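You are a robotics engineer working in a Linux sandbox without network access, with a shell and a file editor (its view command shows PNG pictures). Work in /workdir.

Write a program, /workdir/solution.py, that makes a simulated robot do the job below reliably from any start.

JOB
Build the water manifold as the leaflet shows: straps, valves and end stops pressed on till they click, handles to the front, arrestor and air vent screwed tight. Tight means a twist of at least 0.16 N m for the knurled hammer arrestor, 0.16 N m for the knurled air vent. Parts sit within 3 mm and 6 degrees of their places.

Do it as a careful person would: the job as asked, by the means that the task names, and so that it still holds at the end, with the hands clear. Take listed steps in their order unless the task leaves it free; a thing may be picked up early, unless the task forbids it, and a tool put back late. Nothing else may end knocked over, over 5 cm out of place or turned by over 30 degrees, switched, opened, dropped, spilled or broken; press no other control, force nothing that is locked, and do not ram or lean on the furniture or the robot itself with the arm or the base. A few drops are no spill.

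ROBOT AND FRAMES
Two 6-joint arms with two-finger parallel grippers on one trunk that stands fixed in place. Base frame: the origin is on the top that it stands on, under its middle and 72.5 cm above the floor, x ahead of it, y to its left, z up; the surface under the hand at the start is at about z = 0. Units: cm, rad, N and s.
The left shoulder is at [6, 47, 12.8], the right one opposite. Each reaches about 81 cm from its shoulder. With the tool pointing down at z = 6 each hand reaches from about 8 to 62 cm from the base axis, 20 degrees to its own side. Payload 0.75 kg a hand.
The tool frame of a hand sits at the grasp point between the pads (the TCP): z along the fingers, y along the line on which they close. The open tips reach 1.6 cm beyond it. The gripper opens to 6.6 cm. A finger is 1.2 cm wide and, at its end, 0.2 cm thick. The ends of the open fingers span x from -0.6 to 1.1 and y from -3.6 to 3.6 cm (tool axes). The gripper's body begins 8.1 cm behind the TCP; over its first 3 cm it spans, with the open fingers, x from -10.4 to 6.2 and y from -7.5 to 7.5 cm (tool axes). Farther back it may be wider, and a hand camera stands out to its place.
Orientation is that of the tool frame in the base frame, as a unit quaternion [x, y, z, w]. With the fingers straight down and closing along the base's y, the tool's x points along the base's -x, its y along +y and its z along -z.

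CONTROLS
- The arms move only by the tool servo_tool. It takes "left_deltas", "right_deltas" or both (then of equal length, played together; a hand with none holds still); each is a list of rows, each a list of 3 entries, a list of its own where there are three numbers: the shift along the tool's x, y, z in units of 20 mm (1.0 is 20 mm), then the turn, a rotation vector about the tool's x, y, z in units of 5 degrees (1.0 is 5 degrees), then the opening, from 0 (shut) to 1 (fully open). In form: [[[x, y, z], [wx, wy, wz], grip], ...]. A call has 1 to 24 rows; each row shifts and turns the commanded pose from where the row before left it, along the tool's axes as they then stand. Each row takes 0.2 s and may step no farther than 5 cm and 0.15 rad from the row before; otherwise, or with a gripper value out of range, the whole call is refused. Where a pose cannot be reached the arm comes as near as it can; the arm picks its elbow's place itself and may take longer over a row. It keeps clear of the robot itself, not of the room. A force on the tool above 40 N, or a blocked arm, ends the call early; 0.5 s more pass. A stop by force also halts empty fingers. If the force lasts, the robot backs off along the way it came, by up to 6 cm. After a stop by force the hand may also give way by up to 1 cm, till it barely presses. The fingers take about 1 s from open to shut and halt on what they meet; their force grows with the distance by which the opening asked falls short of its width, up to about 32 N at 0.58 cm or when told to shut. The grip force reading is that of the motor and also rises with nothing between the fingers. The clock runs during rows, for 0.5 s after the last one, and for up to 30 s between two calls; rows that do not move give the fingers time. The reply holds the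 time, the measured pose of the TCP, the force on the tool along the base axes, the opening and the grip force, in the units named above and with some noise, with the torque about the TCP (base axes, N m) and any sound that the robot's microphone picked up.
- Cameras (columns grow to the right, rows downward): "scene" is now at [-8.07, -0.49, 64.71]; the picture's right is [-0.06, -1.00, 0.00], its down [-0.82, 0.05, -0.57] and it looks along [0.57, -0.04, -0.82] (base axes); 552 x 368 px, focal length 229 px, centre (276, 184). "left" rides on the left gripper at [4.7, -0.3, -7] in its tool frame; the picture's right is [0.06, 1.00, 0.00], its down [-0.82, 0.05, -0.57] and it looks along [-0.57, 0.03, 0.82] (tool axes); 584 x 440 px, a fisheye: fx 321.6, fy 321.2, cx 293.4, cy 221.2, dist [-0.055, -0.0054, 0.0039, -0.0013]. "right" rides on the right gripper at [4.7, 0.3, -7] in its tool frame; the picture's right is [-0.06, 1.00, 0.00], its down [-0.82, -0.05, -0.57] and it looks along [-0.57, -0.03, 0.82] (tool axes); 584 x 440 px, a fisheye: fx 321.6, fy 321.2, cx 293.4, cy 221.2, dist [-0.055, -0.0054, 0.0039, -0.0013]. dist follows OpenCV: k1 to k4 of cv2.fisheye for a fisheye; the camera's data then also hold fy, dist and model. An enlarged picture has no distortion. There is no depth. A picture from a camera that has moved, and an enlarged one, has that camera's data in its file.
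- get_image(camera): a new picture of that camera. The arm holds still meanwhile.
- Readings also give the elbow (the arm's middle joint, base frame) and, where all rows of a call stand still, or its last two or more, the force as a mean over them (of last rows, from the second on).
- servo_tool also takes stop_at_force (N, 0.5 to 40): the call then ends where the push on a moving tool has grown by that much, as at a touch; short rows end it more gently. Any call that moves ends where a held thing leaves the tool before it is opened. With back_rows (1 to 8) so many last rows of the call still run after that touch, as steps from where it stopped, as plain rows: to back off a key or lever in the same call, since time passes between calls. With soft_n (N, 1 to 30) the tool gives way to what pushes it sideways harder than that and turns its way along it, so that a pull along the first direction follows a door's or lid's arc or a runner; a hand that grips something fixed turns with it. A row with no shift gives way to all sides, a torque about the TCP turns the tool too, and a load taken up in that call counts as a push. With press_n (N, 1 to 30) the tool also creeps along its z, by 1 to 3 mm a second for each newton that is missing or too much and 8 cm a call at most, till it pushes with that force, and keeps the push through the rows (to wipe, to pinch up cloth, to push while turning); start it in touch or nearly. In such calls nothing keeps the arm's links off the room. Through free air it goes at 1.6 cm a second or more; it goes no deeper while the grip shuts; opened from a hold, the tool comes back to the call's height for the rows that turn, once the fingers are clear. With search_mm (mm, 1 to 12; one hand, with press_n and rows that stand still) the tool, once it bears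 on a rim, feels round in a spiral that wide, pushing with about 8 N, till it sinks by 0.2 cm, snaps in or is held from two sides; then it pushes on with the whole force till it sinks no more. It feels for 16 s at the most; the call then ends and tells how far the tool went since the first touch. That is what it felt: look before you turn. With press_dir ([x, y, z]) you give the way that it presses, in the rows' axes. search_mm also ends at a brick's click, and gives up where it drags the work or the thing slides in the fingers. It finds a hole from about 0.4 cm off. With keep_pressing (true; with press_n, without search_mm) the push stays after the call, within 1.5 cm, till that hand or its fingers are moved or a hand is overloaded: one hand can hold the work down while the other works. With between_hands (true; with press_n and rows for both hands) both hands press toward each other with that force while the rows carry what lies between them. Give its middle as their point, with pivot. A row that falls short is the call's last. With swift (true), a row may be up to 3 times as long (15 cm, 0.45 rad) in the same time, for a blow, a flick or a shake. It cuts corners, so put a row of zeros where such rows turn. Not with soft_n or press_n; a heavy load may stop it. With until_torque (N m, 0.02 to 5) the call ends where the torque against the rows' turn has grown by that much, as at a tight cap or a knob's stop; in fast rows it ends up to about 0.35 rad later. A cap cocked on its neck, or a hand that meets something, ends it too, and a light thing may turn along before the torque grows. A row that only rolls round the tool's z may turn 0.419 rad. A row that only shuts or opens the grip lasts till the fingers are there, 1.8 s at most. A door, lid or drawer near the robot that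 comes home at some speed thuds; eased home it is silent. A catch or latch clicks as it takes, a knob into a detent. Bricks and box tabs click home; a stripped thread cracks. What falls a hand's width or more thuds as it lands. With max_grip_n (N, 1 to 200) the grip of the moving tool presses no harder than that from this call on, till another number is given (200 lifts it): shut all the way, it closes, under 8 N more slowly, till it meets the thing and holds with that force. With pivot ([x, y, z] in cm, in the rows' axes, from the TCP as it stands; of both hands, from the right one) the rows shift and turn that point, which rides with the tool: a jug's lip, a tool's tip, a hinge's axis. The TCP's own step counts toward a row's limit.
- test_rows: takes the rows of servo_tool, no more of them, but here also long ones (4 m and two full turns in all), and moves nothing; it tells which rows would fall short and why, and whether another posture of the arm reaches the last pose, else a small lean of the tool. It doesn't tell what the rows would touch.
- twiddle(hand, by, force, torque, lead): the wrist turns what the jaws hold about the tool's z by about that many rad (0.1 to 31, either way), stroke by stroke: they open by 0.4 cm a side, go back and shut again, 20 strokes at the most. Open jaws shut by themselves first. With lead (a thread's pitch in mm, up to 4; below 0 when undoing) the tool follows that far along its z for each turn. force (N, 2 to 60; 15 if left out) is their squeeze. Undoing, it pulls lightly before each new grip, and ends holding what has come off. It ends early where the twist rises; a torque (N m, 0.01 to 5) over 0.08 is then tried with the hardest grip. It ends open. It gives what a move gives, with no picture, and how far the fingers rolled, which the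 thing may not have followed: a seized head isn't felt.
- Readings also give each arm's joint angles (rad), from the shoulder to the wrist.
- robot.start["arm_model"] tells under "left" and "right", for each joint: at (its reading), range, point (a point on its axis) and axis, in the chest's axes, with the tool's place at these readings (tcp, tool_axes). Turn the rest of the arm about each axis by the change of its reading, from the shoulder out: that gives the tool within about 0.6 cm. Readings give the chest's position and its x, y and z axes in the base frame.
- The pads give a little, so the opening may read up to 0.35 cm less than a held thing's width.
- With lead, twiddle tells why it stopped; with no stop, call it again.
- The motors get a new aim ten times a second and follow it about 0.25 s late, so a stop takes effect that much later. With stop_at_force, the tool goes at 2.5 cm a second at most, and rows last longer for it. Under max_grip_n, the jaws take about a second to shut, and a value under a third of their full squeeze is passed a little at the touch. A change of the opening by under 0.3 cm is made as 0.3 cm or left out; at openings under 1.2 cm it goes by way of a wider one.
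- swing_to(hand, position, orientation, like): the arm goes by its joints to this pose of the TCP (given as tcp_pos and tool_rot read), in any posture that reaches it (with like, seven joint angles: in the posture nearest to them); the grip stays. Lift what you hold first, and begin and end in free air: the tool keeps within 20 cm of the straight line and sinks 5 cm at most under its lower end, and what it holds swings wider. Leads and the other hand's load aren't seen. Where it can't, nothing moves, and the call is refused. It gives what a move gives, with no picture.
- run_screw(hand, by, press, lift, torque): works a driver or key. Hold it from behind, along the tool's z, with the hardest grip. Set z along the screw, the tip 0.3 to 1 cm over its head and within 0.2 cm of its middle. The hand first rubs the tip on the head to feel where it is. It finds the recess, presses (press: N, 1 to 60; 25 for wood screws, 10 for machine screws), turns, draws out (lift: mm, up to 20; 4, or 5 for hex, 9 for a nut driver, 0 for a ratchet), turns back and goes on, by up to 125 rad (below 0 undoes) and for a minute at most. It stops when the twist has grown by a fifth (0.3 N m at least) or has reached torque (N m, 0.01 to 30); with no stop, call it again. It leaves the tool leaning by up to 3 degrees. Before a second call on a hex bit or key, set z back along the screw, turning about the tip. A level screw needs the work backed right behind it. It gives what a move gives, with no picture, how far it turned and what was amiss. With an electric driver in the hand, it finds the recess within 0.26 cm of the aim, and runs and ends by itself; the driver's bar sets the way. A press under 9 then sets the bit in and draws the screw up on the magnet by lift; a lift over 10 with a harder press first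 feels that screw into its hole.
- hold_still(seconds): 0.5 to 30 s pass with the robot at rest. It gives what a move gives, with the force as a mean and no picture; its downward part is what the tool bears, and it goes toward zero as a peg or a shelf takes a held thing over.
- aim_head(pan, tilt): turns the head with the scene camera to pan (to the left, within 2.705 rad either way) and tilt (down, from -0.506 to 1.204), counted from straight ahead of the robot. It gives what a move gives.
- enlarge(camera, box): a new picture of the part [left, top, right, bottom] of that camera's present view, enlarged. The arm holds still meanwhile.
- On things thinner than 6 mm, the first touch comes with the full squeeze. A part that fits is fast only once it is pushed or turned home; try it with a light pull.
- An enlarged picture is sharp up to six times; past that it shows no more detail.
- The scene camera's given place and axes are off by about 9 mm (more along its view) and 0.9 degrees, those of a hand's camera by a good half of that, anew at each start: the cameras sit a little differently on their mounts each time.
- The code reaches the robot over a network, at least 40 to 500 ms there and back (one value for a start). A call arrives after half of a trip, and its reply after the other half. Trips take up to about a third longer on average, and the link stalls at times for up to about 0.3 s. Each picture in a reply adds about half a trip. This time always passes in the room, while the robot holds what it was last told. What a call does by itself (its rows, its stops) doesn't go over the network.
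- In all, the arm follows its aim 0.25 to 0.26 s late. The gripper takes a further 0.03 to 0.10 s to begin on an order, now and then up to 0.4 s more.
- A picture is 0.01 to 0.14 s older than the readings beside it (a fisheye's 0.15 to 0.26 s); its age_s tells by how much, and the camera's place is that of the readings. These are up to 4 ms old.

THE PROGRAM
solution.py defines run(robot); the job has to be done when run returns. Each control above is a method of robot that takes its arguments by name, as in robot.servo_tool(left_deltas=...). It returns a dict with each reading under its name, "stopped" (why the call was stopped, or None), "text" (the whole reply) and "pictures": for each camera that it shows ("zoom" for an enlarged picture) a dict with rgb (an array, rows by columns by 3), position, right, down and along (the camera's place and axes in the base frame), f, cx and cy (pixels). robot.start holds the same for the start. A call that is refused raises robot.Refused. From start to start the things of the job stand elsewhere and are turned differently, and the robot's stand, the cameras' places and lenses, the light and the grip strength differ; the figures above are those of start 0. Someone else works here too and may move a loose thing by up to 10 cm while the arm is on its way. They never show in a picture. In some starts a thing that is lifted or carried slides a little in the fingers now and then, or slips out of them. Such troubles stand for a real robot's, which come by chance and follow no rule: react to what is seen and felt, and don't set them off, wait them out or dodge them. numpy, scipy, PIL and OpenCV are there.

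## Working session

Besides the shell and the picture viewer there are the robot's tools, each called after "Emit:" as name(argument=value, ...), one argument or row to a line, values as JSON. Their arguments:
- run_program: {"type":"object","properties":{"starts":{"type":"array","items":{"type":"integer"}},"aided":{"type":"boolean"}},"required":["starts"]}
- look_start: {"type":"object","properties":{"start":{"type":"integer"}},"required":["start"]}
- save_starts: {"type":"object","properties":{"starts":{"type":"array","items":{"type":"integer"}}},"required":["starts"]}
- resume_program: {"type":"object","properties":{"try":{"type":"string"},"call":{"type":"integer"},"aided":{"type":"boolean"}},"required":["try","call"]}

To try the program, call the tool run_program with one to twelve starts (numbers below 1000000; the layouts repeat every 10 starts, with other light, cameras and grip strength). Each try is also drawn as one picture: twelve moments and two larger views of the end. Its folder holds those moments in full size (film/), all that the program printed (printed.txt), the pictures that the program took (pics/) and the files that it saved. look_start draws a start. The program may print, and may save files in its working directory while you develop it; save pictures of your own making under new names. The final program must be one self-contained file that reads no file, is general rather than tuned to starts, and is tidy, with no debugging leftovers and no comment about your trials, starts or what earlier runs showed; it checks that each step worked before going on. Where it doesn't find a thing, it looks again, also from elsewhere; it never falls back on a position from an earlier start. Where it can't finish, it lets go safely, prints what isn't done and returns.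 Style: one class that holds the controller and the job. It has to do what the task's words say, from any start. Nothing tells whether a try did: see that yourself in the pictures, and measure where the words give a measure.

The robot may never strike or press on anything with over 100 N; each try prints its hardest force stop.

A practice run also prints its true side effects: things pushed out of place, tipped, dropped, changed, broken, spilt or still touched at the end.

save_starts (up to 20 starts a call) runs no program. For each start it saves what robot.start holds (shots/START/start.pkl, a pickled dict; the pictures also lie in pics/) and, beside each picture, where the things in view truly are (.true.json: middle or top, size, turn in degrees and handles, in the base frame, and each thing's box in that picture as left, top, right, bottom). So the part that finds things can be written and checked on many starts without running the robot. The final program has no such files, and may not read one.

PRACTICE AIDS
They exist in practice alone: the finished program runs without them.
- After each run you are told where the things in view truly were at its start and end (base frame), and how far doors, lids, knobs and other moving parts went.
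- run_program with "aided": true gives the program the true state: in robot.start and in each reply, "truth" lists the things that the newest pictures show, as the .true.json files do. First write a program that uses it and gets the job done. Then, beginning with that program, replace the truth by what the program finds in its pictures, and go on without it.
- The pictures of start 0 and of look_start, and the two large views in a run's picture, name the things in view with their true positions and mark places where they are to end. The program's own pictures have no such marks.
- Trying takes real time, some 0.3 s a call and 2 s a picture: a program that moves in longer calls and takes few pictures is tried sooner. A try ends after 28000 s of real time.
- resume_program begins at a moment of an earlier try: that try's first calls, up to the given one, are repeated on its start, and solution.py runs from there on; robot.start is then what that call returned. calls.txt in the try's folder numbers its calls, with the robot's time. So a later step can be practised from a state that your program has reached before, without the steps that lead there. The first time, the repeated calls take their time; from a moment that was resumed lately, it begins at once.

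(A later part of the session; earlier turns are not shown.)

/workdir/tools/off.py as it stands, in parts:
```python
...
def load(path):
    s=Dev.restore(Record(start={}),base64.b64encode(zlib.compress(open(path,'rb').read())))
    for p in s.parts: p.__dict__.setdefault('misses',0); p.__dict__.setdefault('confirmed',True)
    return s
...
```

```bash
cd /workdir; cat src/50_belief.py; cat src/40_arm.py; cat /tmp/t3.py; cat tools/off.py; cat tools/build.py
```

```text
# ---------------------------------------------------------------- what is believed about the scene
# Parts, cameras and hands form a tree of bodies. One covariance matrix covers the errors of all
# their poses and of the arms' readings, and every picture updates them together.

ARM_OFFSET, ARM_SLACK, ARM_FLEX, ARM_STAND = slice(0, 6), slice(6, 12), slice(12, 18), slice(18, 21)
SLACK = np.array([2, 2.5, 3, 4, 4, 4]) * 1e-3
ARM_DOUBT = np.r_[0.028, 0.028, 0.028, 0.07, 0.04, 0.04, SLACK, 1e-4, 0.015, 0.015, 0.015, 0.015, 1e-4, [0.15] * 3]


def add_body(belief, doubt, **fields):
    size = len(belief.cov)
    belief.cov = np.pad(belief.cov, (0, len(doubt)))
    belief.cov[size:, size:] = np.diag(np.square(doubt))
    belief.bodies.append(Record(**{'parent': None, 'chain': None, **fields}, slot=slice(size, size + len(doubt))))
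    return belief.bodies[-1]


def located(body):
    if body.chain:
        return forward(body.chain, true_angles(body, body.q))[0]
    return body.local if body.parent is None else located(body.parent) @ body.local


def middle_of(body):
    return apply(located(body), body.solid.bounds.mean(0))


def rides_on(body, other):
    return body is other or body.parent is not None and rides_on(body.parent, other)


def leverage(chain, q):
    """How much the hand's weight loads each joint, about 1 at a middle reach."""
    return jacobian(chain, q, apply(forward(chain, q)[0], -10 * Z))[2] / -30


def true_angles(arm, q):
    return q + arm.error[ARM_OFFSET] + arm.error[ARM_SLACK] + arm.error[ARM_FLEX] * leverage(arm.chain, q)


def angles_as_read(arm, q):
    guess = 2 * q - true_angles(arm, q)
    return guess + q - true_angles(arm, guess)


def sensitivity(belief, body):
    """How a body moves, as a twist about the origin, with each entry of the state."""
    out = np.zeros((6, len(belief.cov))) if body.parent is None else sensitivity(belief, body.parent)
    if body.chain:
        rates = jacobian(body.chain, true_angles(body, body.q), np.zeros(3))
        out[:, body.slot] = np.c_[rates, rates, rates * leverage(body.chain, body.q), np.eye(6, 3)]
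    elif body.slot.stop > body.slot.start:
        out[:, body.slot] = adjoint(located(body))
    return out


def correct(belief, change):
    for body in belief.bodies:
        mine = change[body.slot]
        if body.chain:
            body.error = body.error + mine
            body.chain = Record(**{**vars(body.chain), 'shoulder': body.chain.shoulder + mine[ARM_STAND],
                                   'zero': body.error[ARM_OFFSET]})
        elif mine.any():
            body.local = body.local @ pose(mine[:3], exp_rot(mine[3:]))


def loosen(belief, body, doubt, frame=None):
    """Adds doubt about a body's pose: three shifts and three turns in a frame, or else about its middle."""
    at = located(body)
    rates = adjoint(inv(at) @ (pose(middle_of(body)) if frame is None else frame))
    belief.cov[body.slot, body.slot] += rates @ np.diag(np.square(doubt)) @ rates.T


def attach(belief, body, parent, at, doubt, frame=None):
    """Starts afresh with a body at a pose, riding on a parent (None: on the table)."""
    body.parent, body.local = parent, at if parent is None else inv(located(parent)) @ at
    belief.cov[body.slot], belief.cov[:, body.slot] = 0, 0
    loosen(belief, body, doubt, frame)


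def memo(belief):
    """A copy of all that matching a picture may change."""
    return belief.cov.copy(), [(body, dict(vars(body))) for body in belief.bodies]


def recall(belief, saved):
    belief.cov = saved[0].copy()
    for body, fields in saved[1]:
        vars(body).update(fields)


def arm_moved(belief, arm, q):
    """Takes in new joint readings; what was learnt about the joints' slack fades with the way gone."""
    keep = math.exp(-np.linalg.norm(q - arm.q) / 0.8)
    slack = np.arange(arm.slot.start, arm.slot.stop)[ARM_SLACK]
    arm.q = q
    arm.error[ARM_SLACK] *= keep
    belief.cov[slack] *= keep
    belief.cov[:, slack] *= keep
    belief.cov[slack, slack] += (1 - keep ** 2) * SLACK ** 2


def edge_model(belief, view, camera, shown, others, wanted):
    """The edges of the wanted bodies in a view, and how many pixels they move with each entry of the state."""
    view.pose = located(camera)
    world = compose([(body.solid, located(body)) for body in shown] + others)
    edges = visible_edges(view, world, [k for k, body in enumerate(shown) if body in wanted])
    gradient = edge_gradient(view, edges)
    twists = np.c_[gradient, np.cross(edges.point, gradient)]
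    edges.rates = np.zeros((len(twists), len(belief.cov)))
    of_camera = sensitivity(belief, camera)
    for k in np.unique(edges.owner):
        edges.rates[edges.owner == k] = twists[edges.owner == k] @ (sensitivity(belief, shown[k]) - of_camera)
    return edges


def posterior(cov, rates, weight, target):
    """The change of state, and the gain matrix, that best brings rates @ change to the target."""
    used = np.flatnonzero(np.abs(rates).max(0, initial=0) > 1e-6)
    rates = rates[:, used]
    information = (rates.T * weight) @ rates
    gain = cov[:, used] @ np.linalg.inv(np.eye(len(used)) + information @ cov[np.ix_(used, used)])
    return gain @ (rates.T @ (weight * target)), cov - gain @ information @ cov[used]


def matched_share(across, weight, matched):
    """How well some edge points matched: midway between their share overall and in the worst direction."""
    angles = np.arange(12) * math.pi / 12
    weights = (across @ [np.cos(angles), np.sin(angles)]) ** 4 * weight[:, None]
    overall = (weight @ matched) / max(weight.sum(), 1)
    return (overall + ((matched @ weights + 3 * overall) / (weights.sum(0) + 3)).min()) / 2


def register(belief, view, camera, shown, others, wanted, rough=(), guess=0):
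    """Matches the wanted bodies to a view, starting from a guessed change of state, and corrects the belief.
    The groups of bodies in `rough` are first sought by their colours alone.
    Returns, for each shown body, how many edge points show and how well they matched."""
    total, hints = np.zeros(len(belief.cov)) + guess, []
    correct(belief, total)
    for group in rough:
        edges = edge_model(belief, view, camera, shown, others, group)
        if len(edges.point) > 10:
            doubt = np.sqrt(((edges.rates @ belief.cov) * edges.rates).sum(1))
            shift = best_shift(view, edges, int(np.clip(3.5 * np.percentile(doubt, 80), 9, 120)))
            hints.append((edges.rates, np.full(len(doubt), 0.3 / len(doubt)), edges.across @ shift + edges.rates @ total))
            change = posterior(belief.cov, *map(np.concatenate, zip(*hints)))[0]
            correct(belief, change - total)
            total = change
    reach = None
    while reach is None or reach > 4:
        edges = edge_model(belief, view, camera, shown, others, wanted)
        if not len(edges.point):
            correct(belief, -total)
            return np.zeros((2, len(shown)))
        doubt = np.sqrt(np.maximum(((edges.rates @ belief.cov) * edges.rates).sum(1), 0))
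        reach = int(np.clip(3 * np.percentile(doubt, 97), 7, 30) if reach is None else max(reach * 0.5, 4))
        place, merit = edge_candidates(view, edges, reach)
        change = total
        for blur in np.geomspace(reach / 2, max(reach / 5, 1), 5):
            blur = np.clip(1.5 * doubt, 1, blur)[:, None]
            pull, weight = soft_match(place, merit, edges.rates @ (change - total), blur)
            change, cov = posterior(belief.cov, edges.rates, weight * edges.weight / (1.5 + blur[:, 0]) ** 2,
                                    pull + edges.rates @ change)
        matched = soft_match(place, merit, edges.rates @ (change - total), 1.5)[1]
        correct(belief, change - total)
        total = change
    belief.cov = (cov + cov.T) / 2
    return np.array([(edges.weight[own].sum(), matched_share(edges.across[own], edges.weight[own], matched[own]))
                     for own in edges.owner == np.arange(len(shown))[:, None]]).T


# ---------------------------------------------------------------- arm kinematics

JOINTS = [0, 1, 3, 4, 5, 6]


def make_chain(model, chest):
    """Link lengths, and the signs that turn readings into angles about z, y, y, z, y, z of the upright arm."""
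    at, points = np.array(model['at'])[JOINTS], np.array(model['point'])[JOINTS] + chest
    axes = unit(np.array(model['axis'])[JOINTS])
    rot, upright, links = np.eye(3), [], []
    for j, end in enumerate([*points[1:], np.array(model['tcp']) + chest]):
        upright.append(rot.T @ axes[j])
        rot = exp_rot(axes[j] * at[j]) @ rot
        links.append(rot.T @ (end - points[j]))
    sign = np.sign((np.array(upright) * [Z, Y, Y, Z, Y, Z]).sum(1))
    return Record(sign=sign, shoulder=points[1], upper=links[1] * (1, 0, 1), fore=links[2][2] + links[3][2],
                  hand=links[4][2] + links[5][2], zero=np.zeros(6),
                  limits=np.sort(np.array(model['range'])[JOINTS] * sign[:, None], axis=1))


def spins(axis, angles):
    i, j = (0, 1) if axis == 'z' else (2, 0)
    out = np.zeros(np.shape(angles) + (3, 3))
    out[..., 3 - i - j, 3 - i - j] = 1
    out[..., i, i] = out[..., j, j] = np.cos(angles)
    out[..., j, i] = np.sin(angles)
    out[..., i, j] = -out[..., j, i]
    return out


def forward(chain, q):
    """For joint angles (or an array of them): the tool's pose, the joints' places and their axes."""
    frames = list(itertools.accumulate((spins(a, q[..., j]) for j, a in enumerate('zyyzyz')), np.matmul))
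    elbow = chain.shoulder + frames[1] @ chain.upper
    wrist = elbow + frames[2][..., 2] * chain.fore
    tool = np.zeros(q.shape[:-1] + (4, 4))
    tool[..., :3, :3], tool[..., :3, 3], tool[..., 3, 3] = frames[5], wrist + frames[5][..., 2] * chain.hand, 1
    shoulder = np.broadcast_to(chain.shoulder, elbow.shape)
    return (tool, np.stack([shoulder, shoulder, elbow, wrist, wrist, wrist], -2),
            np.stack([f[..., 2 if a == 'z' else 1] for f, a in zip(frames, 'zyyzyz')], -2))


def jacobian(chain, q, point=None):
    """The twist of a point that rides on the tool (the TCP if none is given) per radian of each joint."""
    tool, places, axes = forward(chain, q)
    return np.c_[np.cross(axes, (tool[:3, 3] if point is None else point) - places), axes].T


def inverse(chain, tool, near=None):
    """Joint angles for a tool pose, elbow up, with the wrist as in `near`; None if it is out of reach."""
    reach = tool[:3, 3] - tool[:3, 2] * chain.hand - chain.shoulder
    upper, span = np.linalg.norm(chain.upper), np.linalg.norm(reach)
    bend = (span ** 2 - upper ** 2 - chain.fore ** 2) / (2 * upper * chain.fore)
    if abs(bend) > 1:
        return None
    bend, crank = math.acos(bend), math.atan2(chain.upper[0], chain.upper[2])
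    lean = math.acos(reach[2] / span) - math.atan2(chain.fore * math.sin(bend), upper + chain.fore * math.cos(bend))
    waist = heading(reach)
    rest = (spins('z', waist) @ spins('y', lean + bend)).T @ tool[:3, :3]
    q = np.array([waist, lean - crank, bend + crank, math.atan2(rest[1, 2], rest[0, 2]),
                  math.acos(np.clip(rest[2, 2], -1, 1)), math.atan2(rest[2, 1], -rest[2, 0])])
    if near is None:
        return q
    other = np.r_[q[:3], q[3] + math.pi, -q[4], q[5] + math.pi]
    return min((near + wrap(option - near) for option in (q, other)), key=lambda o: np.abs(o - near).sum())


# ---------------------------------------------------------------- the robot's own shape

def finger_solid(side):
    """The wedge at the end is exact and can be matched; the frame behind it is only enclosed."""
    return solid(block(BLACK, (-1.53, 1.7), (side * 0.39, side * 2.0), (-2.5, 1.6), ((-0.11, 0.89), (0, side * 0.16))),
                 block(OPAQUE, (-2.4, 3.5), (side * 0.2, side * 2.7), (-5.5, -2.45),
                       ((-1.6, 1.85), (side * 0.3, side * 2.1))),
                 block(OPAQUE, (-2.7, 3.5), (side * 0.2, side * 2.7), (-8.1, -5.5)))


FINGERS = {side: finger_solid(side) for side in (1, -1)}
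PALM = solid(block(OPAQUE, (-2.7, 2.7), (-7.5, 7.5), (-11.6, -8.1)), block(OPAQUE, (-4.2, 4.2), (-4.2, 4.2), (-24, -10)),
             block(OPAQUE, (-11.2, -3), (-2.6, 2.6), (-15.2, -9.8)))
LENS = solid(block(OPAQUE, (2.7, 6.3), (-1.4, 1.4), (-9, -6.7)))
UPPER_ARM = solid(block(OPAQUE, (-4, 4), (-5, 5), (-4, 33)), block(OPAQUE, (-4, 10), (-5, 5), (25, 34)))
FOREARM = solid(block(OPAQUE, (-4.2, 4.2), (-4.2, 4.2), (-4, 33)))
PEDESTAL = solid(lathe(OPAQUE, [(0, 12), (2.5, 12), (6, 7), (17, 7)]), block(OPAQUE, (-26, 0), (-8, 8), (0, 4)))
MAST = solid(lathe(OPAQUE, [(0, 6), (2, 6), (7, 3.5)]),
             block(OPAQUE, (-4, 3), (-2.8, 2.8), (0, 50), ((-19, -12.5), (-3.8, 3.8))))


def hand_shape(tool, width):
    """The solids of a hand, with their poses."""
    return [*[(shape, tool @ pose(Y * side * width / 2)) for side, shape in FINGERS.items()], (PALM, tool), (LENS, tool)]


def arm_shape(chain, q, width):
    tool, places, _ = forward(chain, q)
    return [*hand_shape(tool, width), (UPPER_ARM, pose(places[1], spins('z', q[0]) @ spins('y', q[1]))),
            (FOREARM, pose(places[2], spins('z', q[0]) @ spins('y', q[1] + q[2])))]
import sys; sys.path.insert(0,'/workdir/tools')
from off import *
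import glob,time
os.chdir('/tmp')
def tilt(g): return round(math.degrees(math.atan2(-g[2,0],-g[2,2])))
def desc(m): return None if m is None else f'{m.arm.side} cost {m.cost:.2f} tilt {tilt(m.grasp)} h {m.point[2]} to {ls(m.goal[:3,3])} up {m.goal[2,2]:.1f}'
for st in (142,149):
    s=load(sorted(glob.glob(f'/workdir/runs/033_start{st}/cp_10_*.pkl'))[-1]); seat=s.seats[10]
    print([ (a.side,a.chain.zero.round(3).tolist()) for a in s.arms])
    part=[p for p in s.loose() if p.name==seat.name][0]
    print(located(part))
    print('any',[desc(Record(**vars(m),goal=m.start)) for m in s.any_grasps(part)][:10])
    for tl in (90,75,-75,60,-60,105,120,45,-45,30,-30):
        print(tl,[(m.arm.side[0],m.point[2],round(float(m.cost),1)) for m in s.grasps(part,[located(part)],tilts=(tl,),depths=(0.6,1))][:8])
    print('shunt',desc(s.plan_shunt(part)))
"""offline access to a checkpoint: from off import *; s=load('runs/../cp_x.pkl')"""
import sys; sys.path.insert(0,'/workdir/tools')
from dv import *
_s=source().split('\ndef run(robot)')[0]+open('/workdir/tools/devclass.py').read(); open('/tmp/all_src.py','w').write(_s)
exec(compile(_s,'/tmp/all_src.py','exec'),globals())
def load(path):
    s=Dev.restore(Record(start={}),base64.b64encode(zlib.compress(open(path,'rb').read())))
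    for p in s.parts: p.__dict__.setdefault('misses',0); p.__dict__.setdefault('confirmed',True)
    return s
def stream(path):
    out=[]
    with open(path,'rb') as f:
        while True:
            try: out.append(pickle.load(f))
            except EOFError: return out
"""build.py [dev] [experiment.py] [checkpoint.pkl] -> solution.py"""
import sys,zlib,base64; sys.path.insert(0,'/workdir/tools')
from dv import source
s=source()
if len(sys.argv)>1:
    s=s.split('\ndef run(robot)')[0]+open('/workdir/tools/devclass.py').read()
    for a in sys.argv[1:]:
        if a.endswith('.pkl'): s+='\nBLOB='+repr(base64.b64encode(zlib.compress(open(a,'rb').read())))+'\n'
        if a.endswith('.py'): s+=open(a).read()
compile(s,'solution.py','exec'); open('/workdir/solution.py','w').write(s); print(len(s.splitlines()),'lines')
```

```bash
cd /workdir; cat tools/devclass.py; cat tools/ed.py; cat src/35_search.py; ls runs/033_start142 runs/033_start149 | head -60
```

```text
# ======== DEV
import pickle, time, zlib, base64, sys, traceback
np.set_printoptions(precision=2, suppress=True, linewidth=220)
import types
sys.modules['devrec']=types.ModuleType('devrec'); sys.modules['devrec'].Record=Record; Record.__module__='devrec'
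def overlay(view,items,wanted=None,spacing=4,col=(255,0,255)):
    w=compose(items); e=visible_edges(view,w,list(range(len(items))) if wanted is None else wanted,spacing,1.0)
    im=np.clip(view.rgb*1.25,0,255).astype(np.uint8)
    q=np.round(project(view,e.point)).astype(int); im[q[:,1],q[:,0]]=col
    return im
def tw(t): return np.r_[t[:3],t[3:]/DEG]
def ls(t): return '['+' '.join(f'{v:.2f}' for v in t)+']'
class Dev(ManifoldBuilder):
    n=0; t=0; truth=None; view=None; seat=None
    def say(s,*a):
        with open('log.txt','a') as f: print(f'[{s.n} {s.t:.0f}s]',*a,file=f)
    def call(s,control,**k):
        s.n+=1; r=super().call(control,**k); s.t=r.get('t',s.t); s.truth=r.get('truth',s.truth)
        if 't' in r:
            s.r={a:b for a,b in r.items() if a!='pictures'}
            keep=' | '.join(l for l in r['text'].split('\n') if not l.startswith(('t:','left_','right_','left joints','right joints','chest','head pan','stopped')) and 'stops so far' not in l)
            if r['stopped'] or keep.strip() and not keep.startswith('All'): s.say('  >',control,r['stopped'] or '',keep[:200],r.get('heard',''))
        return r
    def draw(s,view,camera):
        shown=s.shown(camera); view.pose=located(camera)
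        im=overlay(view,[(b.solid,located(b)) for b in shown]+s.hiding(camera),list(range(len(shown))))
        cv2.imwrite(f'ov_{s.n:04d}_{camera.name}.jpg',im[:,:,::-1],[cv2.IMWRITE_JPEG_QUALITY,88])
    def hand_view(s,arm): s.view=super().hand_view(arm); return s.view
    def panorama(s): s.view=super().panorama(); return s.view
    def poor(s,lim=0.5): return ' '.join(f'{b.name.replace(" ","_")}:{b.seen:.0f}/{b.fit:.2f}' for b in s.parts if b.seen>12 and b.fit<lim and b.name!='leaflet')
    def look(s,arm,*needed):
        l0=arm.load.local.copy() if arm.load else None; n0=[located(p) for p in needed]; load=arm.load
        try: super().look(arm,*needed)
        finally:
            s.draw(s.view,arm.camera)
            s.say('  look',' '.join(f'{p.name.replace(" ","_")} {sum(o.seen for o in s.family(p)):.0f}/{s.agreement(p):.2f}'+(f' moved {ls(tw(offset(located(p),a)))}' if np.abs(offset(located(p),a)[:3]).max()>0.25 else '') for p,a in zip(needed,n0)),
                  f'load {load.seen:.0f}/{load.fit:.2f} '+(f'slid {ls(tw(offset(inv(l0),inv(load.local))))}' if np.abs(offset(load.local,l0)[:3]).max()>0.25 else '') if load else '','| poor',s.poor())
    def survey(s):
        t0=time.process_time(); super().survey(); s.draw(s.view,s.scene); s.say('SURVEY',f'{time.process_time()-t0:.0f}s missing',s.missing(),'poor',s.poor(0.55))
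    def seek(s,view,camera):
        super().seek(view,camera); s.draw(view,camera)
    def add_part(s,name,at,*a):
        p=super().add_part(name,at,*a); s.say('  found',name,ls(middle_of(p)),'up',round(at[2,2],1),'yaw',round(heading(at[:3,0])/DEG)); return p
    def forget(s,part): s.say('  forget',part.name,ls(middle_of(part)),f'{part.seen:.0f}/{part.fit:.2f}'); super().forget(part)
    def pick(s,move):
        g=move.grasp; s.say('PICK',move.part.name,ls(middle_of(move.part)),move.arm.side,f'cost {move.cost:.2f} tilt {math.degrees(math.atan2(-g[2,0],-g[2,2])):.0f} h {move.point} w {move.width} gap {move.gap} hid {int(g[1,0]>0)}','flip' if not np.allclose(move.start,located(move.part),atol=0.5) else '','to',ls(move.goal[:3,3]))
        super().pick(move); s.say('  in hand',ls(tw(offset(inv(move.part.local),g))),'w',move.arm.width,'grip',s.r[move.arm.side+'_gripper_force'])
    def settle(s,arm,tool,*a):
        n=s.n; super().settle(arm,tool,*a); s.say('  settled',s.n-n,ls(tw(offset(located(arm),tool))))
    def press(s,arm,force,rows,**k):
        a=located(arm); r=super().press(arm,force,rows,**k)
        if 'until_torque' in k: s.say(f'  stroke {len(rows)} rows, off {ls(tw(offset(located(arm),a)))} T {arm.twist:.2f} F',s.r[arm.side+'_wrist_force'],'q',ls(arm.q),r)
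        else: s.say('  press',force,k or '','went',ls(tw(offset(located(arm),a))),'over',round(s.height_over(arm,place_of(s.seat)),2) if arm.load else '','F',s.r[arm.side+'_wrist_force'],'w',arm.width)
        return r
    def push(s,arm,force):
        a=located(arm); super().push(arm,force)
        s.say('  push',force,'went',ls(tw(offset(located(arm),a))),'F',s.r[arm.side+'_wrist_force'],'T',s.r[arm.side+'_ft_torque'],'w',arm.width,'q',ls(arm.q))
    def plan_stroke(s,part):
        m=super().plan_stroke(part); g=m.grasp; s.say('STROKE',m.arm.side,len(m.run),f'tilt {math.degrees(math.atan2(-g[2,0],-g[2,2])):.0f}'); return m
    def inspect_spot(s,spot,b): s.say('INSPECT',ls(spot),b); super().inspect_spot(spot,b)
    def turn_over(s,part): s.say('TURN OVER',part.name); super().turn_over(part)
    def sight_handle(s,arm,part):
        sd=lambda: math.sqrt(s.belief.cov[part.slot,part.slot][5,5])/DEG
        a,y=sd(),heading(located(part)[:3,0]); r=super().sight_handle(arm,part)
        if 'valve' in part.name: s.say(f'  handle sd {a:.1f}',f'SIGHT -> {sd():.1f} turned {wrap(heading(located(part)[:3,0])-y)/DEG:.1f}' if r else '')
        return r
    def put_down(s,arm,*a):
        s.say('PUT DOWN',arm.load.name); super().put_down(arm,*a)
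    def tighten(s,arm):
        q=arm.q[5]; r=super().tighten(arm); s.say(f'  tighten {arm.q[5]-q:.2f} T {arm.twist:.2f} F',s.r[arm.side+'_wrist_force'],r); return r
    def fill(s,seat):
        s.seat=seat; s.say('FILL',s.seats.index(seat),seat.name)
        try: super().fill(seat)
        except Setback as e: s.say('SETBACK',e); raise
        s.say('DONE',seat.name,f'misfit {s.misfit(seat):.2f}',ls(tw(offset(seat.part.local,seat.at))),f'{seat.part.seen:.0f}/{seat.part.fit:.2f}')
    def recover(s,*a):
        try: super().recover(*a)
        except Setback as e: s.say('SETBACK in recover',e); raise
    def attempt(s,seat):
        if seat.tries<4: s.checkpoint(f'{s.seats.index(seat):02d}')
        return super().attempt(seat)
    def checkpoint(s,tag):
        d={a:b for a,b in s.__dict__.items() if a not in('robot','view','prepare')}
        things=[b for b in s.belief.bodies if b.__dict__.get('name') in KINDS]
        for p in things: p.solid=None
        pickle.dump(d,open(f'cp_{tag}_{s.n}.pkl','wb'))
        for p in things: p.solid=KINDS[p.name].solid
    @classmethod
    def restore(cls,robot,blob):
        s=cls.__new__(cls); s.__dict__.update(pickle.loads(zlib.decompress(base64.b64decode(blob)))); s.robot=robot
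        for p in s.belief.bodies:
            if p.__dict__.get('name') in KINDS: p.solid=KINDS[p.name].solid
        for a in s.arms:
            for f,sh in zip(a.fingers,FINGERS.values()): f.solid=sh
        s.prepare=lambda: None
        return s
    def part(s,name,k=0): return [p for p in s.parts if p.name==name][k]
    def state(s,tag,arm,ref=None):
        s.say(tag,arm.side,'tcp',located(arm)[:3,3],'' if ref is None else ('off',tw(offset(located(arm),ref)).round(2).tolist()),'F',s.r[arm.side+'_wrist_force'],'T',s.r[arm.side+'_ft_torque'],'w',arm.width,s.r[arm.side+'_gripper_force'])
def run(robot):
    s=Dev.restore(robot,BLOB) if 'BLOB' in globals() else Dev(robot)
    try: s.build()
    except Exception: s.say(traceback.format_exc()); raise
def sub(path,old,new,count=1):
    s=open(path).read(); assert s.count(old)>=1,(path,old); open(path,'w').write(s.replace(old,new,count))
def between(path,a,b,new):
    s=open(path).read(); i=s.index(a); j=s.index(b,i) if b else len(s); open(path,'w').write(s[:i]+new+s[j:])


# ---------------------------------------------------------------- searching a picture for parts

STRAY = 0.3  # how well a pixel is explained by something unknown
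SURE = 0.66  # the least that counts as a find


def mosaic(whole, tiles, f=720):
    """One sharp picture out of a camera's whole picture and enlarged parts of it."""
    scale = f / whole['f']
    size = tuple(int(n * scale) for n in whole['rgb'].shape[1::-1])
    centre = np.array([whole['cx'], whole['cy']]) * scale

    def spread_out(picture, layer):
        zoom = f / picture['f']
        shift = centre - 0.5 - zoom * (np.array([picture['cx'], picture['cy']]) - 0.5)
        return cv2.warpAffine(layer.astype(np.float32), np.c_[np.eye(2) * zoom, shift], size, flags=cv2.INTER_CUBIC)

    rough = spread_out(whole, whole['rgb'])
    sharp = rough.copy()
    for tile in tiles:
        rgb = spread_out(tile, tile['rgb'])
        inside = cv2.erode(spread_out(tile, np.ones(tile['rgb'].shape[:2])), np.ones((5, 5))) > 0.5
        sharp[inside] = rgb[inside] * rough[inside].mean() / rgb[inside].mean()
    return dict(whole, rgb=np.clip(sharp, 0, 255), f=f, cx=centre[0], cy=centre[1])


def table_top(view):
    """The least and greatest x at which a view shows the table's colour."""
    rgb = cv2.blur(view.rgb, (6, 6))[::6, ::6]
    alike = np.abs(rgb / (rgb[..., 1:2] + 0.1) - TABLE_COLOUR / TABLE_COLOUR[1]).max(2) < 0.065
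    rows, cols = np.nonzero(cv2.morphologyEx((alike & (rgb[..., 1] > 55)).astype(np.uint8), cv2.MORPH_OPEN, np.ones((5, 5))))
    return np.percentile(on_level(view, np.c_[cols, rows] * 6, 0)[:, 0], (0.1, 99.9))


def make_canvas(view, items, grain=0.22):
    """A coarse copy of a view that records how well the things placed so far explain each pixel."""
    origin = view.pose[:3, 3]
    scale = min(1.0, 1.2 * origin[2] / grain / view.f)
    rgb = cv2.resize(view.rgb, None, fx=scale, fy=scale, interpolation=cv2.INTER_AREA)
    canvas = Record(pose=view.pose, f=view.f * scale, centre=(view.centre + 0.5) * scale - 0.5, grain=grain,
                    view=view, items=[])
    tone = tones(rgb)
    canvas.like = np.stack([likeness(tone, material) for material in range(PAPER + 1)], -1)
    around = cv2.medianBlur(np.minimum(tone[..., 2], 255).astype(np.uint8), 41)
    tint = cv2.GaussianBlur(rgb / (rgb[..., 1:2] + 1) * TABLE_COLOUR[1] / TABLE_COLOUR, (0, 0), 1)
    shade = np.clip((1.025 - tint[..., [0, 2]].mean(2)) / 0.03, 0, 1) * (tone[..., 1] < 0.2) * (tone[..., 2] > 28)
    canvas.like[..., TABLE] = np.maximum(canvas.like[..., TABLE], shade) * np.clip(7 - 4.5 * tone[..., 2] / (around + 1.0), 0, 1)
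    canvas.like[..., PAPER] = np.maximum(canvas.like[..., TABLE], STRAY) + printed(rgb, grain) - 0.5
    canvas.rays = rays_through(canvas, np.stack(np.meshgrid(*map(np.arange, rgb.shape[1::-1])), -1))
    canvas.depth, canvas.material = np.full(rgb.shape[:2], 500.0), np.full(rgb.shape[:2], TABLE)
    canvas.explained = np.maximum(canvas.like[..., TABLE], STRAY)
    for shape, at in items:
        paint(canvas, shape, at)
    return canvas


def printed(rgb, grain):
    """How much each place looks like fine dark print on a light sheet."""
    grey = rgb.mean(2)
    sheet = cv2.morphologyEx(grey, cv2.MORPH_CLOSE, np.ones((5, 5)))
    ink = np.clip((sheet - grey) / (sheet + 20) - 0.05, 0, 0.15)
    return np.clip(cv2.GaussianBlur(ink, (0, 0), 0.9 / grain) * 30, 0, 1)


def stamp(canvas, shape, at, most=None):
    """The pixels that a solid covers (about `most` of them): rows, columns, materials, depths, and their area."""
    corners = project(canvas, apply(at, shape.bounds))
    low = np.maximum(corners.min(0), 0).astype(int)
    high = np.minimum(corners.max(0) + 2, canvas.depth.shape[::-1]).astype(int)
    step = 1 if most is None else 1 + int(math.sqrt(np.maximum(high - low, 0).prod() / most))
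    cols, rows = (a.ravel() for a in np.meshgrid(*(np.arange(a, b, step) for a, b in zip(low, high))))
    world = compose([(shape, at)])
    met, far, _ = cast(world, canvas.pose[:3, 3], canvas.rays[rows, cols])
    hit = met >= 0
    return rows[hit], cols[hit], world.material[met[hit]], far[hit], step * step


def paint(canvas, shape, at):
    canvas.items.append((shape, at))
    rows, cols, material, far, _ = stamp(canvas, shape, at)
    front = far < canvas.depth[rows, cols]
    rows, cols, material = rows[front], cols[front], material[front]
    canvas.depth[rows, cols], canvas.material[rows, cols] = far[front], material
    canvas.explained[rows, cols] = np.where(np.isin(material, (OPAQUE, PAPER)), 1,
                                            np.maximum(canvas.like[rows, cols, material], STRAY))


def gains(canvas, rows, cols, material, far):
    """How much better pixels would be explained by these materials, and whether they would show."""
    shows = (rows >= 0) & (rows < canvas.depth.shape[0]) & (cols >= 0) & (cols < canvas.depth.shape[1])
    rows, cols = rows * shows, cols * shows
    shows &= far < canvas.depth[rows, cols]
    return (canvas.like[rows, cols, material] - canvas.explained[rows, cols]) * shows, shows


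def gain_of(canvas, shape, at):
    """How many square cm more are explained by putting a solid there."""
    rows, cols, material, far, area = stamp(canvas, shape, at, 4000)
    return (gains(canvas, rows, cols, material, far)[0] * (far / canvas.f) ** 2).sum() * area


def appraise(canvas, shape, at):
    """Slides and turns a solid on its level till its outline fits. Returns that pose and how sure it is, 0 to 1."""
    rows, cols, material, far, _ = stamp(canvas, shape, at, 4000)
    shows = gains(canvas, rows, cols, material, far)[1]
    telling = shows & ~np.isin(material, (STEEL, WHITE))
    if not telling.any() or shows.mean() < 0.25:
        return at, 0.0
    colours = canvas.like[rows, cols, material][telling].mean()
    edges = visible_edges(canvas.view, compose([(shape, at)] + canvas.items), [0], 4)
    if len(edges.point) < 10 or colours < 0.3:
        return at, 0.0
    gradient, pixels_per_cm = edge_gradient(canvas.view, edges), canvas.view.f / far.mean()
    rates = np.c_[gradient[:, :2], np.cross(edges.point - at[:3, 3], gradient)[:, 2]]
    place, merit = edge_candidates(canvas.view, edges, round(0.6 * pixels_per_cm))
    change, finest = np.zeros(3), max(1.5, 0.008 * np.ptp(shape.bounds, axis=0).max() * pixels_per_cm)
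    for blur in np.geomspace(0.3 * pixels_per_cm, finest, 6):
        pull, weight = soft_match(place, merit, rates @ change, blur)
        change = posterior(np.diag([0.2, 0.2, 0.02]), rates, weight * edges.weight / blur ** 2, pull + rates @ change)[0]
    fit = np.average(soft_match(place, merit, rates @ change, finest)[1], weights=edges.weight)
    sure = min(colours / 0.75, 1) * min(fit / 0.75, 1) * (0.93 + 0.07 * at[2, 2])
    return nudged(at, np.r_[change[:2], 0, 0, 0, change[2]]), sure


def overlaps(shape, at, items):
    """Whether a good part of a solid would lie inside others."""
    core = apply(at, 0.7 * shape.skin + 0.3 * shape.bounds.mean(0))
    return any(within(apply(inv(there), core), other.bounds[0], other.bounds[7]).mean() > 0.12 for other, there in items)


def climb(canvas, shape, at, step):
    """Slides and turns a solid on its level for as long as that gains anything."""
    size = np.linalg.norm(np.ptp(apply(at, shape.bounds)[:, :2], axis=0)) / 2
    best = gain_of(canvas, shape, at)
    while step > 0.09:
        before = best
        for twist in np.diag([1, 1, 0, 0, 0, 1 / size])[[0, 1, 5]] * step:
            for tried in (nudged(at, twist), nudged(at, -twist)):
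                gain = gain_of(canvas, shape, tried)
                if gain > best:
                    at, best = tried, gain
                    break
        if best == before:
            step /= 2
    return at


def seeds(canvas, kind, count, allowed):
    """Pixels in the middle of unexplained patches of a kind's colours."""
    size = np.ptp(kind.solid.bounds, axis=0)
    blur = (np.clip(np.median(size) / 3, 0.6, 4) if size.max() > 12 else 0.6) / canvas.grain
    spare = np.maximum(canvas.like[..., kind.colours].max(2) - canvas.explained, 0)
    spare, found = cv2.GaussianBlur(spare, (0, 0), blur) * allowed, []
    while len(found) < count and spare.max() > 0.12:
        found.append(np.array(np.unravel_index(spare.argmax(), spare.shape)[::-1]))
        cv2.circle(spare, found[-1].tolist(), int(max(size.max() / 4, 2.2) / canvas.grain), 0, -1)
    return found


def proposals(canvas, kind, seed, level):
    """The likeliest poses in which a kind of part could rest on a level near a pixel."""
    size = np.ptp(kind.solid.bounds, axis=0).max()
    steps = np.unique(np.round(np.linspace(-1, 1, 17) * max(size * 0.5, 2) / canvas.grain).astype(int))
    shifts = np.stack(np.meshgrid(steps, steps), -1).reshape(-1, 2)
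    best = []
    for rest, span in kind.rests:
        scored = []
        for yaw in np.arange(0, span + 1e-3, np.clip(3 / size, 0.12, 0.5)):
            at = turned(Z, yaw) @ rest
            middle = apply(at, kind.solid.bounds.mean(0))
            at = pose(on_level(canvas, seed, level + middle[2]) - middle) @ at
            rows, cols, material, far, area = stamp(canvas, kind.solid, at, 700)
            gain = gains(canvas, rows + shifts[:, 1:], cols + shifts[:, :1], material, far)[0].sum(1) * area
            ends = on_level(canvas, [seed, seed + shifts[gain.argmax()]], level + middle[2])
            scored.append((gain.max(), pose(ends[1] - ends[0]) @ at, span))
        best.append(max(scored, key=lambda item: item[0]))
    out = []
    for gain, at, span in best:
        if gain > 0.75 * max(item[0] for item in best):
            out.append(climb(canvas, kind.solid, at, np.clip(size / 25, 0.2, 0.8)))
            if span > 1.5 * math.pi:
                others = spun(kind.solid, out[-1], 16 if size < 8 and at[2, 2] > 0.5 else 2)[1:]
                out.append(climb(canvas, kind.solid, max(others, key=lambda other: gain_of(canvas, kind.solid, other)), 0.2))
    return out


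def search(canvas, names, possible, levels, standing):
    """Finds parts of the named kinds, one for each mention, and paints them in. Returns names and poses.
    possible(points, level) tells how likely something rests at such places; standing are the solids known to be there."""
    missing, found, before = list(names), [], -1
    allowed = possible(on_level(canvas, np.stack(np.meshgrid(*map(np.arange, canvas.depth.shape[1::-1])), -1), 2), 0)
    while len(found) > before:
        before, tried = len(found), []
        for name, level in itertools.product(sorted(set(missing)), levels):
            kind = KINDS[name]
            rivals = sum(KINDS[other].colours[0] == kind.colours[0] for other in missing)
            tried += [(name, *appraise(canvas, kind.solid, at)) for seed in seeds(canvas, kind, rivals + 3, allowed)
                      if level == 0 or possible(on_level(canvas, seed, level + 1), level)
                      for at in proposals(canvas, kind, seed, level) if possible(at[:3, 3], level)]
        least = None
        while True:
            taken = standing + [(KINDS[name].solid, at) for name, at in found]
            rated = [(gain_of(canvas, KINDS[name].solid, at) * sure ** 2, sure, name, at) for name, at, sure in tried
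                     if name in missing and sure > SURE and not overlaps(KINDS[name].solid, at, taken)]
            rated = [item for item in rated if item[0] > 0.6]
            least = least or max((item[1] for item in rated), default=1) - 0.14
            rated = [item for item in rated if item[1] > least]
            if not rated:
                break
            name, at = max(rated, key=lambda item: item[0])[2:]
            found.append((name, at))
            paint(canvas, KINDS[name].solid, at)
            missing.remove(name)
    return found
runs/033_start142:
calls.txt
cp_01_22.pkl
cp_02_46.pkl
cp_02_54.pkl
cp_03_91.pkl
cp_04_111.pkl
cp_05_134.pkl
cp_06_194.pkl
cp_07_251.pkl
cp_08_272.pkl
cp_09_293.pkl
cp_10_314.pkl
cp_10_321.pkl
cp_10_326.pkl
film
film.png
log.txt
ov_0010_scene.jpg
ov_0012_left.jpg
ov_0014_left.jpg
ov_0017_right.jpg
ov_0019_right.jpg
ov_0022_left.jpg
ov_0025_right.jpg
ov_0027_right.jpg
ov_0030_right.jpg
ov_0032_right.jpg
ov_0034_right.jpg
ov_0046_right.jpg
ov_0048_right.jpg
ov_0050_right.jpg
ov_0062_scene.jpg
ov_0065_right.jpg
ov_0067_right.jpg
ov_0069_right.jpg
ov_0074_right.jpg
ov_0076_right.jpg
ov_0078_right.jpg
ov_0091_right.jpg
ov_0094_right.jpg
ov_0096_right.jpg
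ov_0099_right.jpg
ov_0101_right.jpg
ov_0103_right.jpg
ov_0111_right.jpg
ov_0114_left.jpg
ov_0116_left.jpg
ov_0121_left.jpg
ov_0123_left.jpg
ov_0125_left.jpg
ov_0134_left.jpg
ov_0137_right.jpg
ov_0139_right.jpg
ov_0142_right.jpg
ov_0144_right.jpg
ov_0146_right.jpg
ov_0156_right.jpg
ov_0158_right.jpg
ov_0165_right.jpg
```

```bash
cd /workdir; python3 - <<'E'
import pickle
L=pickle.load(open('layouts.pkl','rb'))
print(type(L), len(L))
k=list(L)[0] if isinstance(L,dict) else 0
print(L[k] if not hasattr(L[k],'__len__') else list(L[k])[:3])
E
grep -E "FILL|SETBACK|PICK|INSPECT|forget|found|SURVEY|moved" runs/033_start149/log.txt | head -90
```

```text
<class 'dict'> 10
[('board', array([[-1.90366783e-03,  9.99995561e-01, -2.29196430e-03,
         3.20645837e+01],
       [-9.99996432e-01, -1.89936408e-03,  1.87846912e-03,
         1.99204413e-03],
       [ 1.87410751e-03,  2.29553210e-03,  9.99995609e-01,
         1.04975605e-02],
       [ 0.00000000e+00,  0.00000000e+00,  0.00000000e+00,
         1.00000000e+00]])), ('blue bar', array([[ 8.06526287e-05,  9.99999931e-01,  3.63783269e-04,
         5.11808565e+01],
       [-9.99999985e-01,  8.05979791e-05,  1.50237752e-04,
        -7.02965104e+00],
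       [ 1.50208422e-04, -3.63795381e-04,  9.99999923e-01,
        -4.05712896e-04],
       [ 0.00000000e+00,  0.00000000e+00,  0.00000000e+00,
         1.00000000e+00]])), ('red bar', array([[ 5.96051611e-02,  9.98221770e-01, -7.22490764e-04,
         4.44474451e+01],
       [-9.98221597e-01,  5.96057949e-02,  8.90047271e-04,
         1.49809371e+00],
       [ 9.31529199e-04,  6.68154473e-04,  9.99999343e-01,
        -3.21634139e-03],
       [ 0.00000000e+00,  0.00000000e+00,  0.00000000e+00,
         1.00000000e+00]]))]
[10 10s]   found board [16.44 -5.10 3.35] up 1.0 yaw -91
[10 10s]   found blue bar [35.29 -8.41 2.36] up 1.0 yaw -89
[10 10s]   found red bar [28.83 -5.01 2.36] up 1.0 yaw -89
[10 10s]   found rack [29.40 22.17 1.48] up 1.0 yaw 86
[10 10s]   found blue pipe [24.57 25.02 4.90] up 1.0 yaw 86
[10 10s]   found blue pipe [34.55 24.39 4.90] up 1.0 yaw 86
[10 10s]   found blue pipe [29.56 24.70 4.90] up 1.0 yaw 86
[10 10s]   found red pipe [34.24 19.40 4.90] up 1.0 yaw 86
[10 10s]   found red pipe [29.25 19.71 4.90] up 1.0 yaw 86
[10 10s]   found blue pipe [24.26 20.03 4.90] up 1.0 yaw 86
[10 10s]   found leaflet [49.38 -5.16 13.05] up 1.0 yaw -93
[10 10s]   found strap [31.03 -44.34 0.69] up 1.0 yaw 34
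[10 10s]   found strap [35.75 32.59 0.69] up 1.0 yaw 12
[10 10s]   found arrestor [25.94 -27.03 5.34] up 1.0 yaw 0
[10 10s]   found blue valve [8.13 30.92 1.18] up 0.0 yaw -132
[10 10s]   found red valve [6.99 -29.39 3.10] up 1.0 yaw -88
[10 10s]   found red valve [-2.89 -22.19 3.10] up 1.0 yaw -70
[10 10s]   found blue valve [16.59 18.53 3.10] up 1.0 yaw -84
[10 10s]   found blue valve [8.68 19.46 3.10] up 1.0 yaw -90
[10 10s]   found end stop [21.29 -39.84 1.48] up 1.0 yaw 0
[10 10s]   found end stop [18.84 -28.76 1.48] up 1.0 yaw 0
[10 10s]   found vent [36.73 -30.84 3.58] up 1.0 yaw 0
[10 10s]   found blue valve [65.82 -42.27 3.10] up 1.0 yaw 55
[10 10s] SURVEY 24s missing [] poor blue_valve:20/0.41
[19 53s] INSPECT [7.85 30.96 1.18] 0
[23 66s] INSPECT [6.73 -29.42 3.10] 0
[28 82s] INSPECT [65.64 -42.21 3.10] 0
[31 89s] FILL 1 blue bar
[31 89s] PICK blue bar [35.42 -8.41 2.37] right cost 0.23 tilt 10 h (0, 0, 2.1) w 2.56 gap 1.8 hid 0  to [21.04 -5.23 2.97]
[58 130s] FILL 2 red bar
[58 130s] PICK red bar [28.90 -5.02 2.35] right cost 3.13 tilt 20 h (0, 0, 3.9) w 1.54 gap 1.8 hid 1  to [12.61 -5.17 2.96]
[98 187s] FILL 3 strap
[98 187s] PICK strap [30.60 -44.29 0.68] right cost 1.00 tilt 10 h (0, 0, 1.5) w 2.38 gap 1.8 hid 0  to [16.65 -20.04 5.55]
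[120 223s] FILL 4 strap
[120 223s] PICK strap [35.37 32.69 0.69] left cost 1.09 tilt 10 h (0, 0, 1.5) w 2.38 gap 1.8 hid 0  to [16.90 9.71 5.61]
[144 267s] FILL 5 vent
[144 267s] PICK vent [36.20 -30.72 3.57] right cost 0.25 tilt 15 h (0, 0, 4.6) w 3.56 gap 1.8 hid 0  to [12.42 -15.89 5.72]
[275 493s] FILL 6 arrestor
[275 493s] PICK arrestor [25.44 -26.92 5.34] right cost 0.01 tilt -0 h (0, 0, 7.5) w 2.66 gap 1.8 hid 0  to [20.76 -15.90 5.73]
[331 594s] FILL 7 blue valve
[331 594s] PICK blue valve [65.39 -42.20 3.10] right cost 1.21 tilt 20 h (0, 0, 4.5) w 2.68 gap 1.8 hid 1  to [20.81 -10.51 5.54]
[334 606s]   forget blue valve [65.39 -42.20 3.10] 0/0.00
[334 606s] SETBACK the blue valve is not where it was thought to be
[341 611s]   found blue valve [-0.94 12.85 3.10] up 1.0 yaw -109
[341 611s] SURVEY 5s missing [] poor 
[341 611s] INSPECT [-0.94 12.85 3.10] 0
[341 611s] FILL 7 blue valve
[341 611s] PICK blue valve [8.21 19.65 3.10] left cost 1.93 tilt 30 h (0, 0, 5.4) w 2.68 gap 1.8 hid 1  to [20.79 -10.52 5.55]
[364 658s] FILL 8 blue valve
[364 658s] PICK blue valve [16.10 18.69 3.10] left cost 0.81 tilt -10 h (0, 0, 4.5) w 2.68 gap 1.8 hid 0  to [20.87 -5.12 5.54]
[389 699s] FILL 9 blue valve
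[389 699s] PICK blue valve [-0.98 12.83 3.10] left cost 3.50 tilt 50 h (0, 0, 4.5) w 2.68 gap 1.8 hid 1  to [14.00 21.00 0.00]
[411 738s] PICK blue valve [13.68 20.36 3.10] left cost 0.68 tilt -10 h (0, 0, 4.5) w 2.68 gap 1.8 hid 0  to [20.91 0.24 5.52]
[432 774s] FILL 10 blue valve
[432 774s] SETBACK no hand can get at the blue valve
[439 784s] SURVEY 3s missing [] poor 
[439 784s] FILL 10 blue valve
[439 784s] SETBACK no hand can get at the blue valve
[444 784s] SURVEY 4s missing [] poor 
[444 784s] FILL 10 blue valve
[444 784s] SETBACK no hand can get at the blue valve
[449 784s] SURVEY 3s missing [] poor 
[449 784s] FILL 10 blue valve
[449 784s] SETBACK no hand can get at the blue valve
[454 784s] SURVEY 3s missing [] poor 
[454 784s] FILL 10 blue valve
[454 784s] SETBACK no hand can get at the blue valve
[459 784s] SURVEY 3s missing [] poor 
[459 784s] FILL 10 blue valve
[459 784s] SETBACK no hand can get at the blue valve
[464 784s] SURVEY 4s missing [] poor 
[464 784s] FILL 10 blue valve
[464 784s] SETBACK no hand can get at the blue valve
[469 784s] SURVEY 4s missing [] poor 
[469 784s] FILL 10 blue valve
[469 784s] SETBACK no hand can get at the blue valve
[474 784s] SURVEY 3s missing [] poor 
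[474 784s] FILL 10 blue valve
[474 784s] SETBACK no hand can get at the blue valve
[479 784s] SURVEY 3s missing [] poor 
[479 784s] FILL 10 blue valve
[479 784s] SETBACK no hand can get at the blue valve
```

```bash
cd /workdir; python3 - <<'E'
import pickle, numpy as np
L=pickle.load(open('layouts.pkl','rb'))
for k in sorted(L):
    print(k,' '.join(f"{n.replace(' ','')[:7]}({a[0,3]:.0f},{a[1,3]:.0f}{'' if a[2,2]>.5 else ' L%d'%np.degrees(np.arctan2(a[1,2],a[0,2]))})" for n,a in L[k] if 'pipe' not in n))
E
grep -E "FILL 2|SETBACK|moved|>" runs/033_start142/log.txt | head -30
```

```text
0 board(32,0) bluebar(51,-7) redbar(44,1) rack(48,30) leaflet(58,1) strap(37,39) strap(35,-38) arresto(42,-25) redvalv(24,-31) blueval(34,25) blueval(26,28) blueval(17,27) blueval(21,21) redvalv(18,-17) endstop(32,-26) endstop(23,-24) vent(41,-32)
1 board(27,-5) bluebar(45,0) redbar(40,-5) rack(41,24) leaflet(51,-9) strap(29,-47) strap(29,37) arresto(43,-28) blueval(13,26 L47) redvalv(24,-28) redvalv(11,-25) blueval(26,22) blueval(20,20) endstop(31,-29) endstop(36,-30) vent(41,-44 L73) blueval(12,16)
2 board(27,-5) bluebar(43,-6) redbar(9,-12) rack(45,25) leaflet(50,-9) strap(30,37) strap(40,-35) blueval(8,19 L14) arresto(45,-26) redvalv(23,-36) redvalv(15,-24) blueval(19,18) endstop(30,-30) endstop(25,-28) blueval(32,27) blueval(32,21) vent(36,-30)
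3 board(27,-5) bluebar(45,-5) redbar(40,-3) rack(47,24) leaflet(52,-4) strap(26,35) strap(32,-43) arresto(34,-26) blueval(9,17 L63) redvalv(18,-36) blueval(34,20) redvalv(8,-22) endstop(23,-31) blueval(21,27) vent(49,-35) blueval(15,6) endstop(40,-28)
4 board(27,-5) redbar(41,-6) bluebar(46,-9) rack(42,21) leaflet(52,-1) strap(22,35) arresto(35,-28) blueval(13,20 L73) blueval(8,31) redvalv(12,-31) blueval(24,22) blueval(11,14) endstop(24,-28) strap(32,-47) redvalv(13,-17) vent(43,-37) endstop(20,-41)
5 board(32,0) bluebar(50,-4) redbar(45,0) rack(49,29) leaflet(56,-1) strap(29,39) arresto(45,-23) redvalv(28,-31) blueval(13,29) blueval(20,27) blueval(23,22) endstop(45,-28) redvalv(20,-17) endstop(26,-22) strap(45,-35) blueval(16,16) vent(53,-29)
6 board(27,-5) redbar(41,-7) bluebar(47,-13) rack(44,24) leaflet(52,-7) strap(33,-44) strap(28,31) arresto(41,-27) blueval(18,17 L32) endstop(27,-33) blueval(31,17) endstop(28,-28) redvalv(12,-19) redvalv(19,-29) blueval(8,23) blueval(14,15) vent(39,-35)
7 board(17,-5) bluebar(36,-4) redbar(30,-4) rack(30,20) leaflet(42,-5) strap(28,-46) strap(31,29) arresto(33,-25 L-101) redvalv(11,-29) redvalv(1,-27) endstop(21,-37) blueval(3,26) blueval(14,26) endstop(20,-26) blueval(19,17) blueval(8,19) vent(31,-39)
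8 board(27,-5) bluebar(46,-5) redbar(40,-7) rack(40,23) leaflet(51,-4) strap(40,32) strap(37,-42) arresto(38,-27) blueval(6,8 L0) blueval(28,26) redvalv(17,-31) endstop(27,-38) blueval(25,17) endstop(23,-28) blueval(19,25) redvalv(12,-17) vent(48,-30)
9 board(17,-5) bluebar(36,-8) redbar(29,-5) rack(29,22) leaflet(41,-5) strap(31,-44) strap(35,33) arresto(26,-27) blueval(6,34 L-42) redvalv(7,-29) redvalv(-3,-22) blueval(17,19) blueval(9,20) vent(36,-31) blueval(-0,13) endstop(19,-29) endstop(21,-40)
[46 98s] FILL 2 red bar
[48 104s]   look red_bar 322/0.66 moved [0.60 0.92 -0.01 0.14 0.15 -0.03]  | poor 
[50 106s]   look red_bar 294/0.58 moved [0.11 -1.46 -0.00 0.18 0.15 -0.09]  | poor 
[53 111s]   > servo_tool stopped in row 2 (right hand): the force on the tool passed its limit at 40 N (the readings are from after the stop); the commanded pose is now the measured one  
[54 112s] SETBACK the arm was stopped on its way
[65 133s] FILL 2 red bar
[106 202s]   > servo_tool  heard: snap snap
[130 241s]   > servo_tool  heard: snap snap
[186 351s]   > servo_tool stopped in row 17 (right hand): the torque grew by the amount asked; the commanded pose is now the measured one  
[243 462s]   > servo_tool stopped in row 17 (right hand): the torque grew by the amount asked; the commanded pose is now the measured one  
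[268 513s]   > servo_tool  heard: snap snap
[289 549s]   > servo_tool  heard: snap snap
[310 585s]   > servo_tool  heard: snap snap
[314 589s] SETBACK no hand can get at the blue valve
[321 600s] SETBACK no hand can get at the blue valve
[326 600s] SETBACK no hand can get at the blue valve
[331 600s] SETBACK no hand can get at the blue valve
[336 600s] SETBACK no hand can get at the blue valve
[341 600s] SETBACK no hand can get at the blue valve
[346 600s] SETBACK no hand can get at the blue valve
[351 600s] SETBACK no hand can get at the blue valve
[356 600s] SETBACK no hand can get at the blue valve
[361 600s] SETBACK no hand can get at the blue valve
```

View /workdir/runs/033_start149/ov_0010_scene.jpg

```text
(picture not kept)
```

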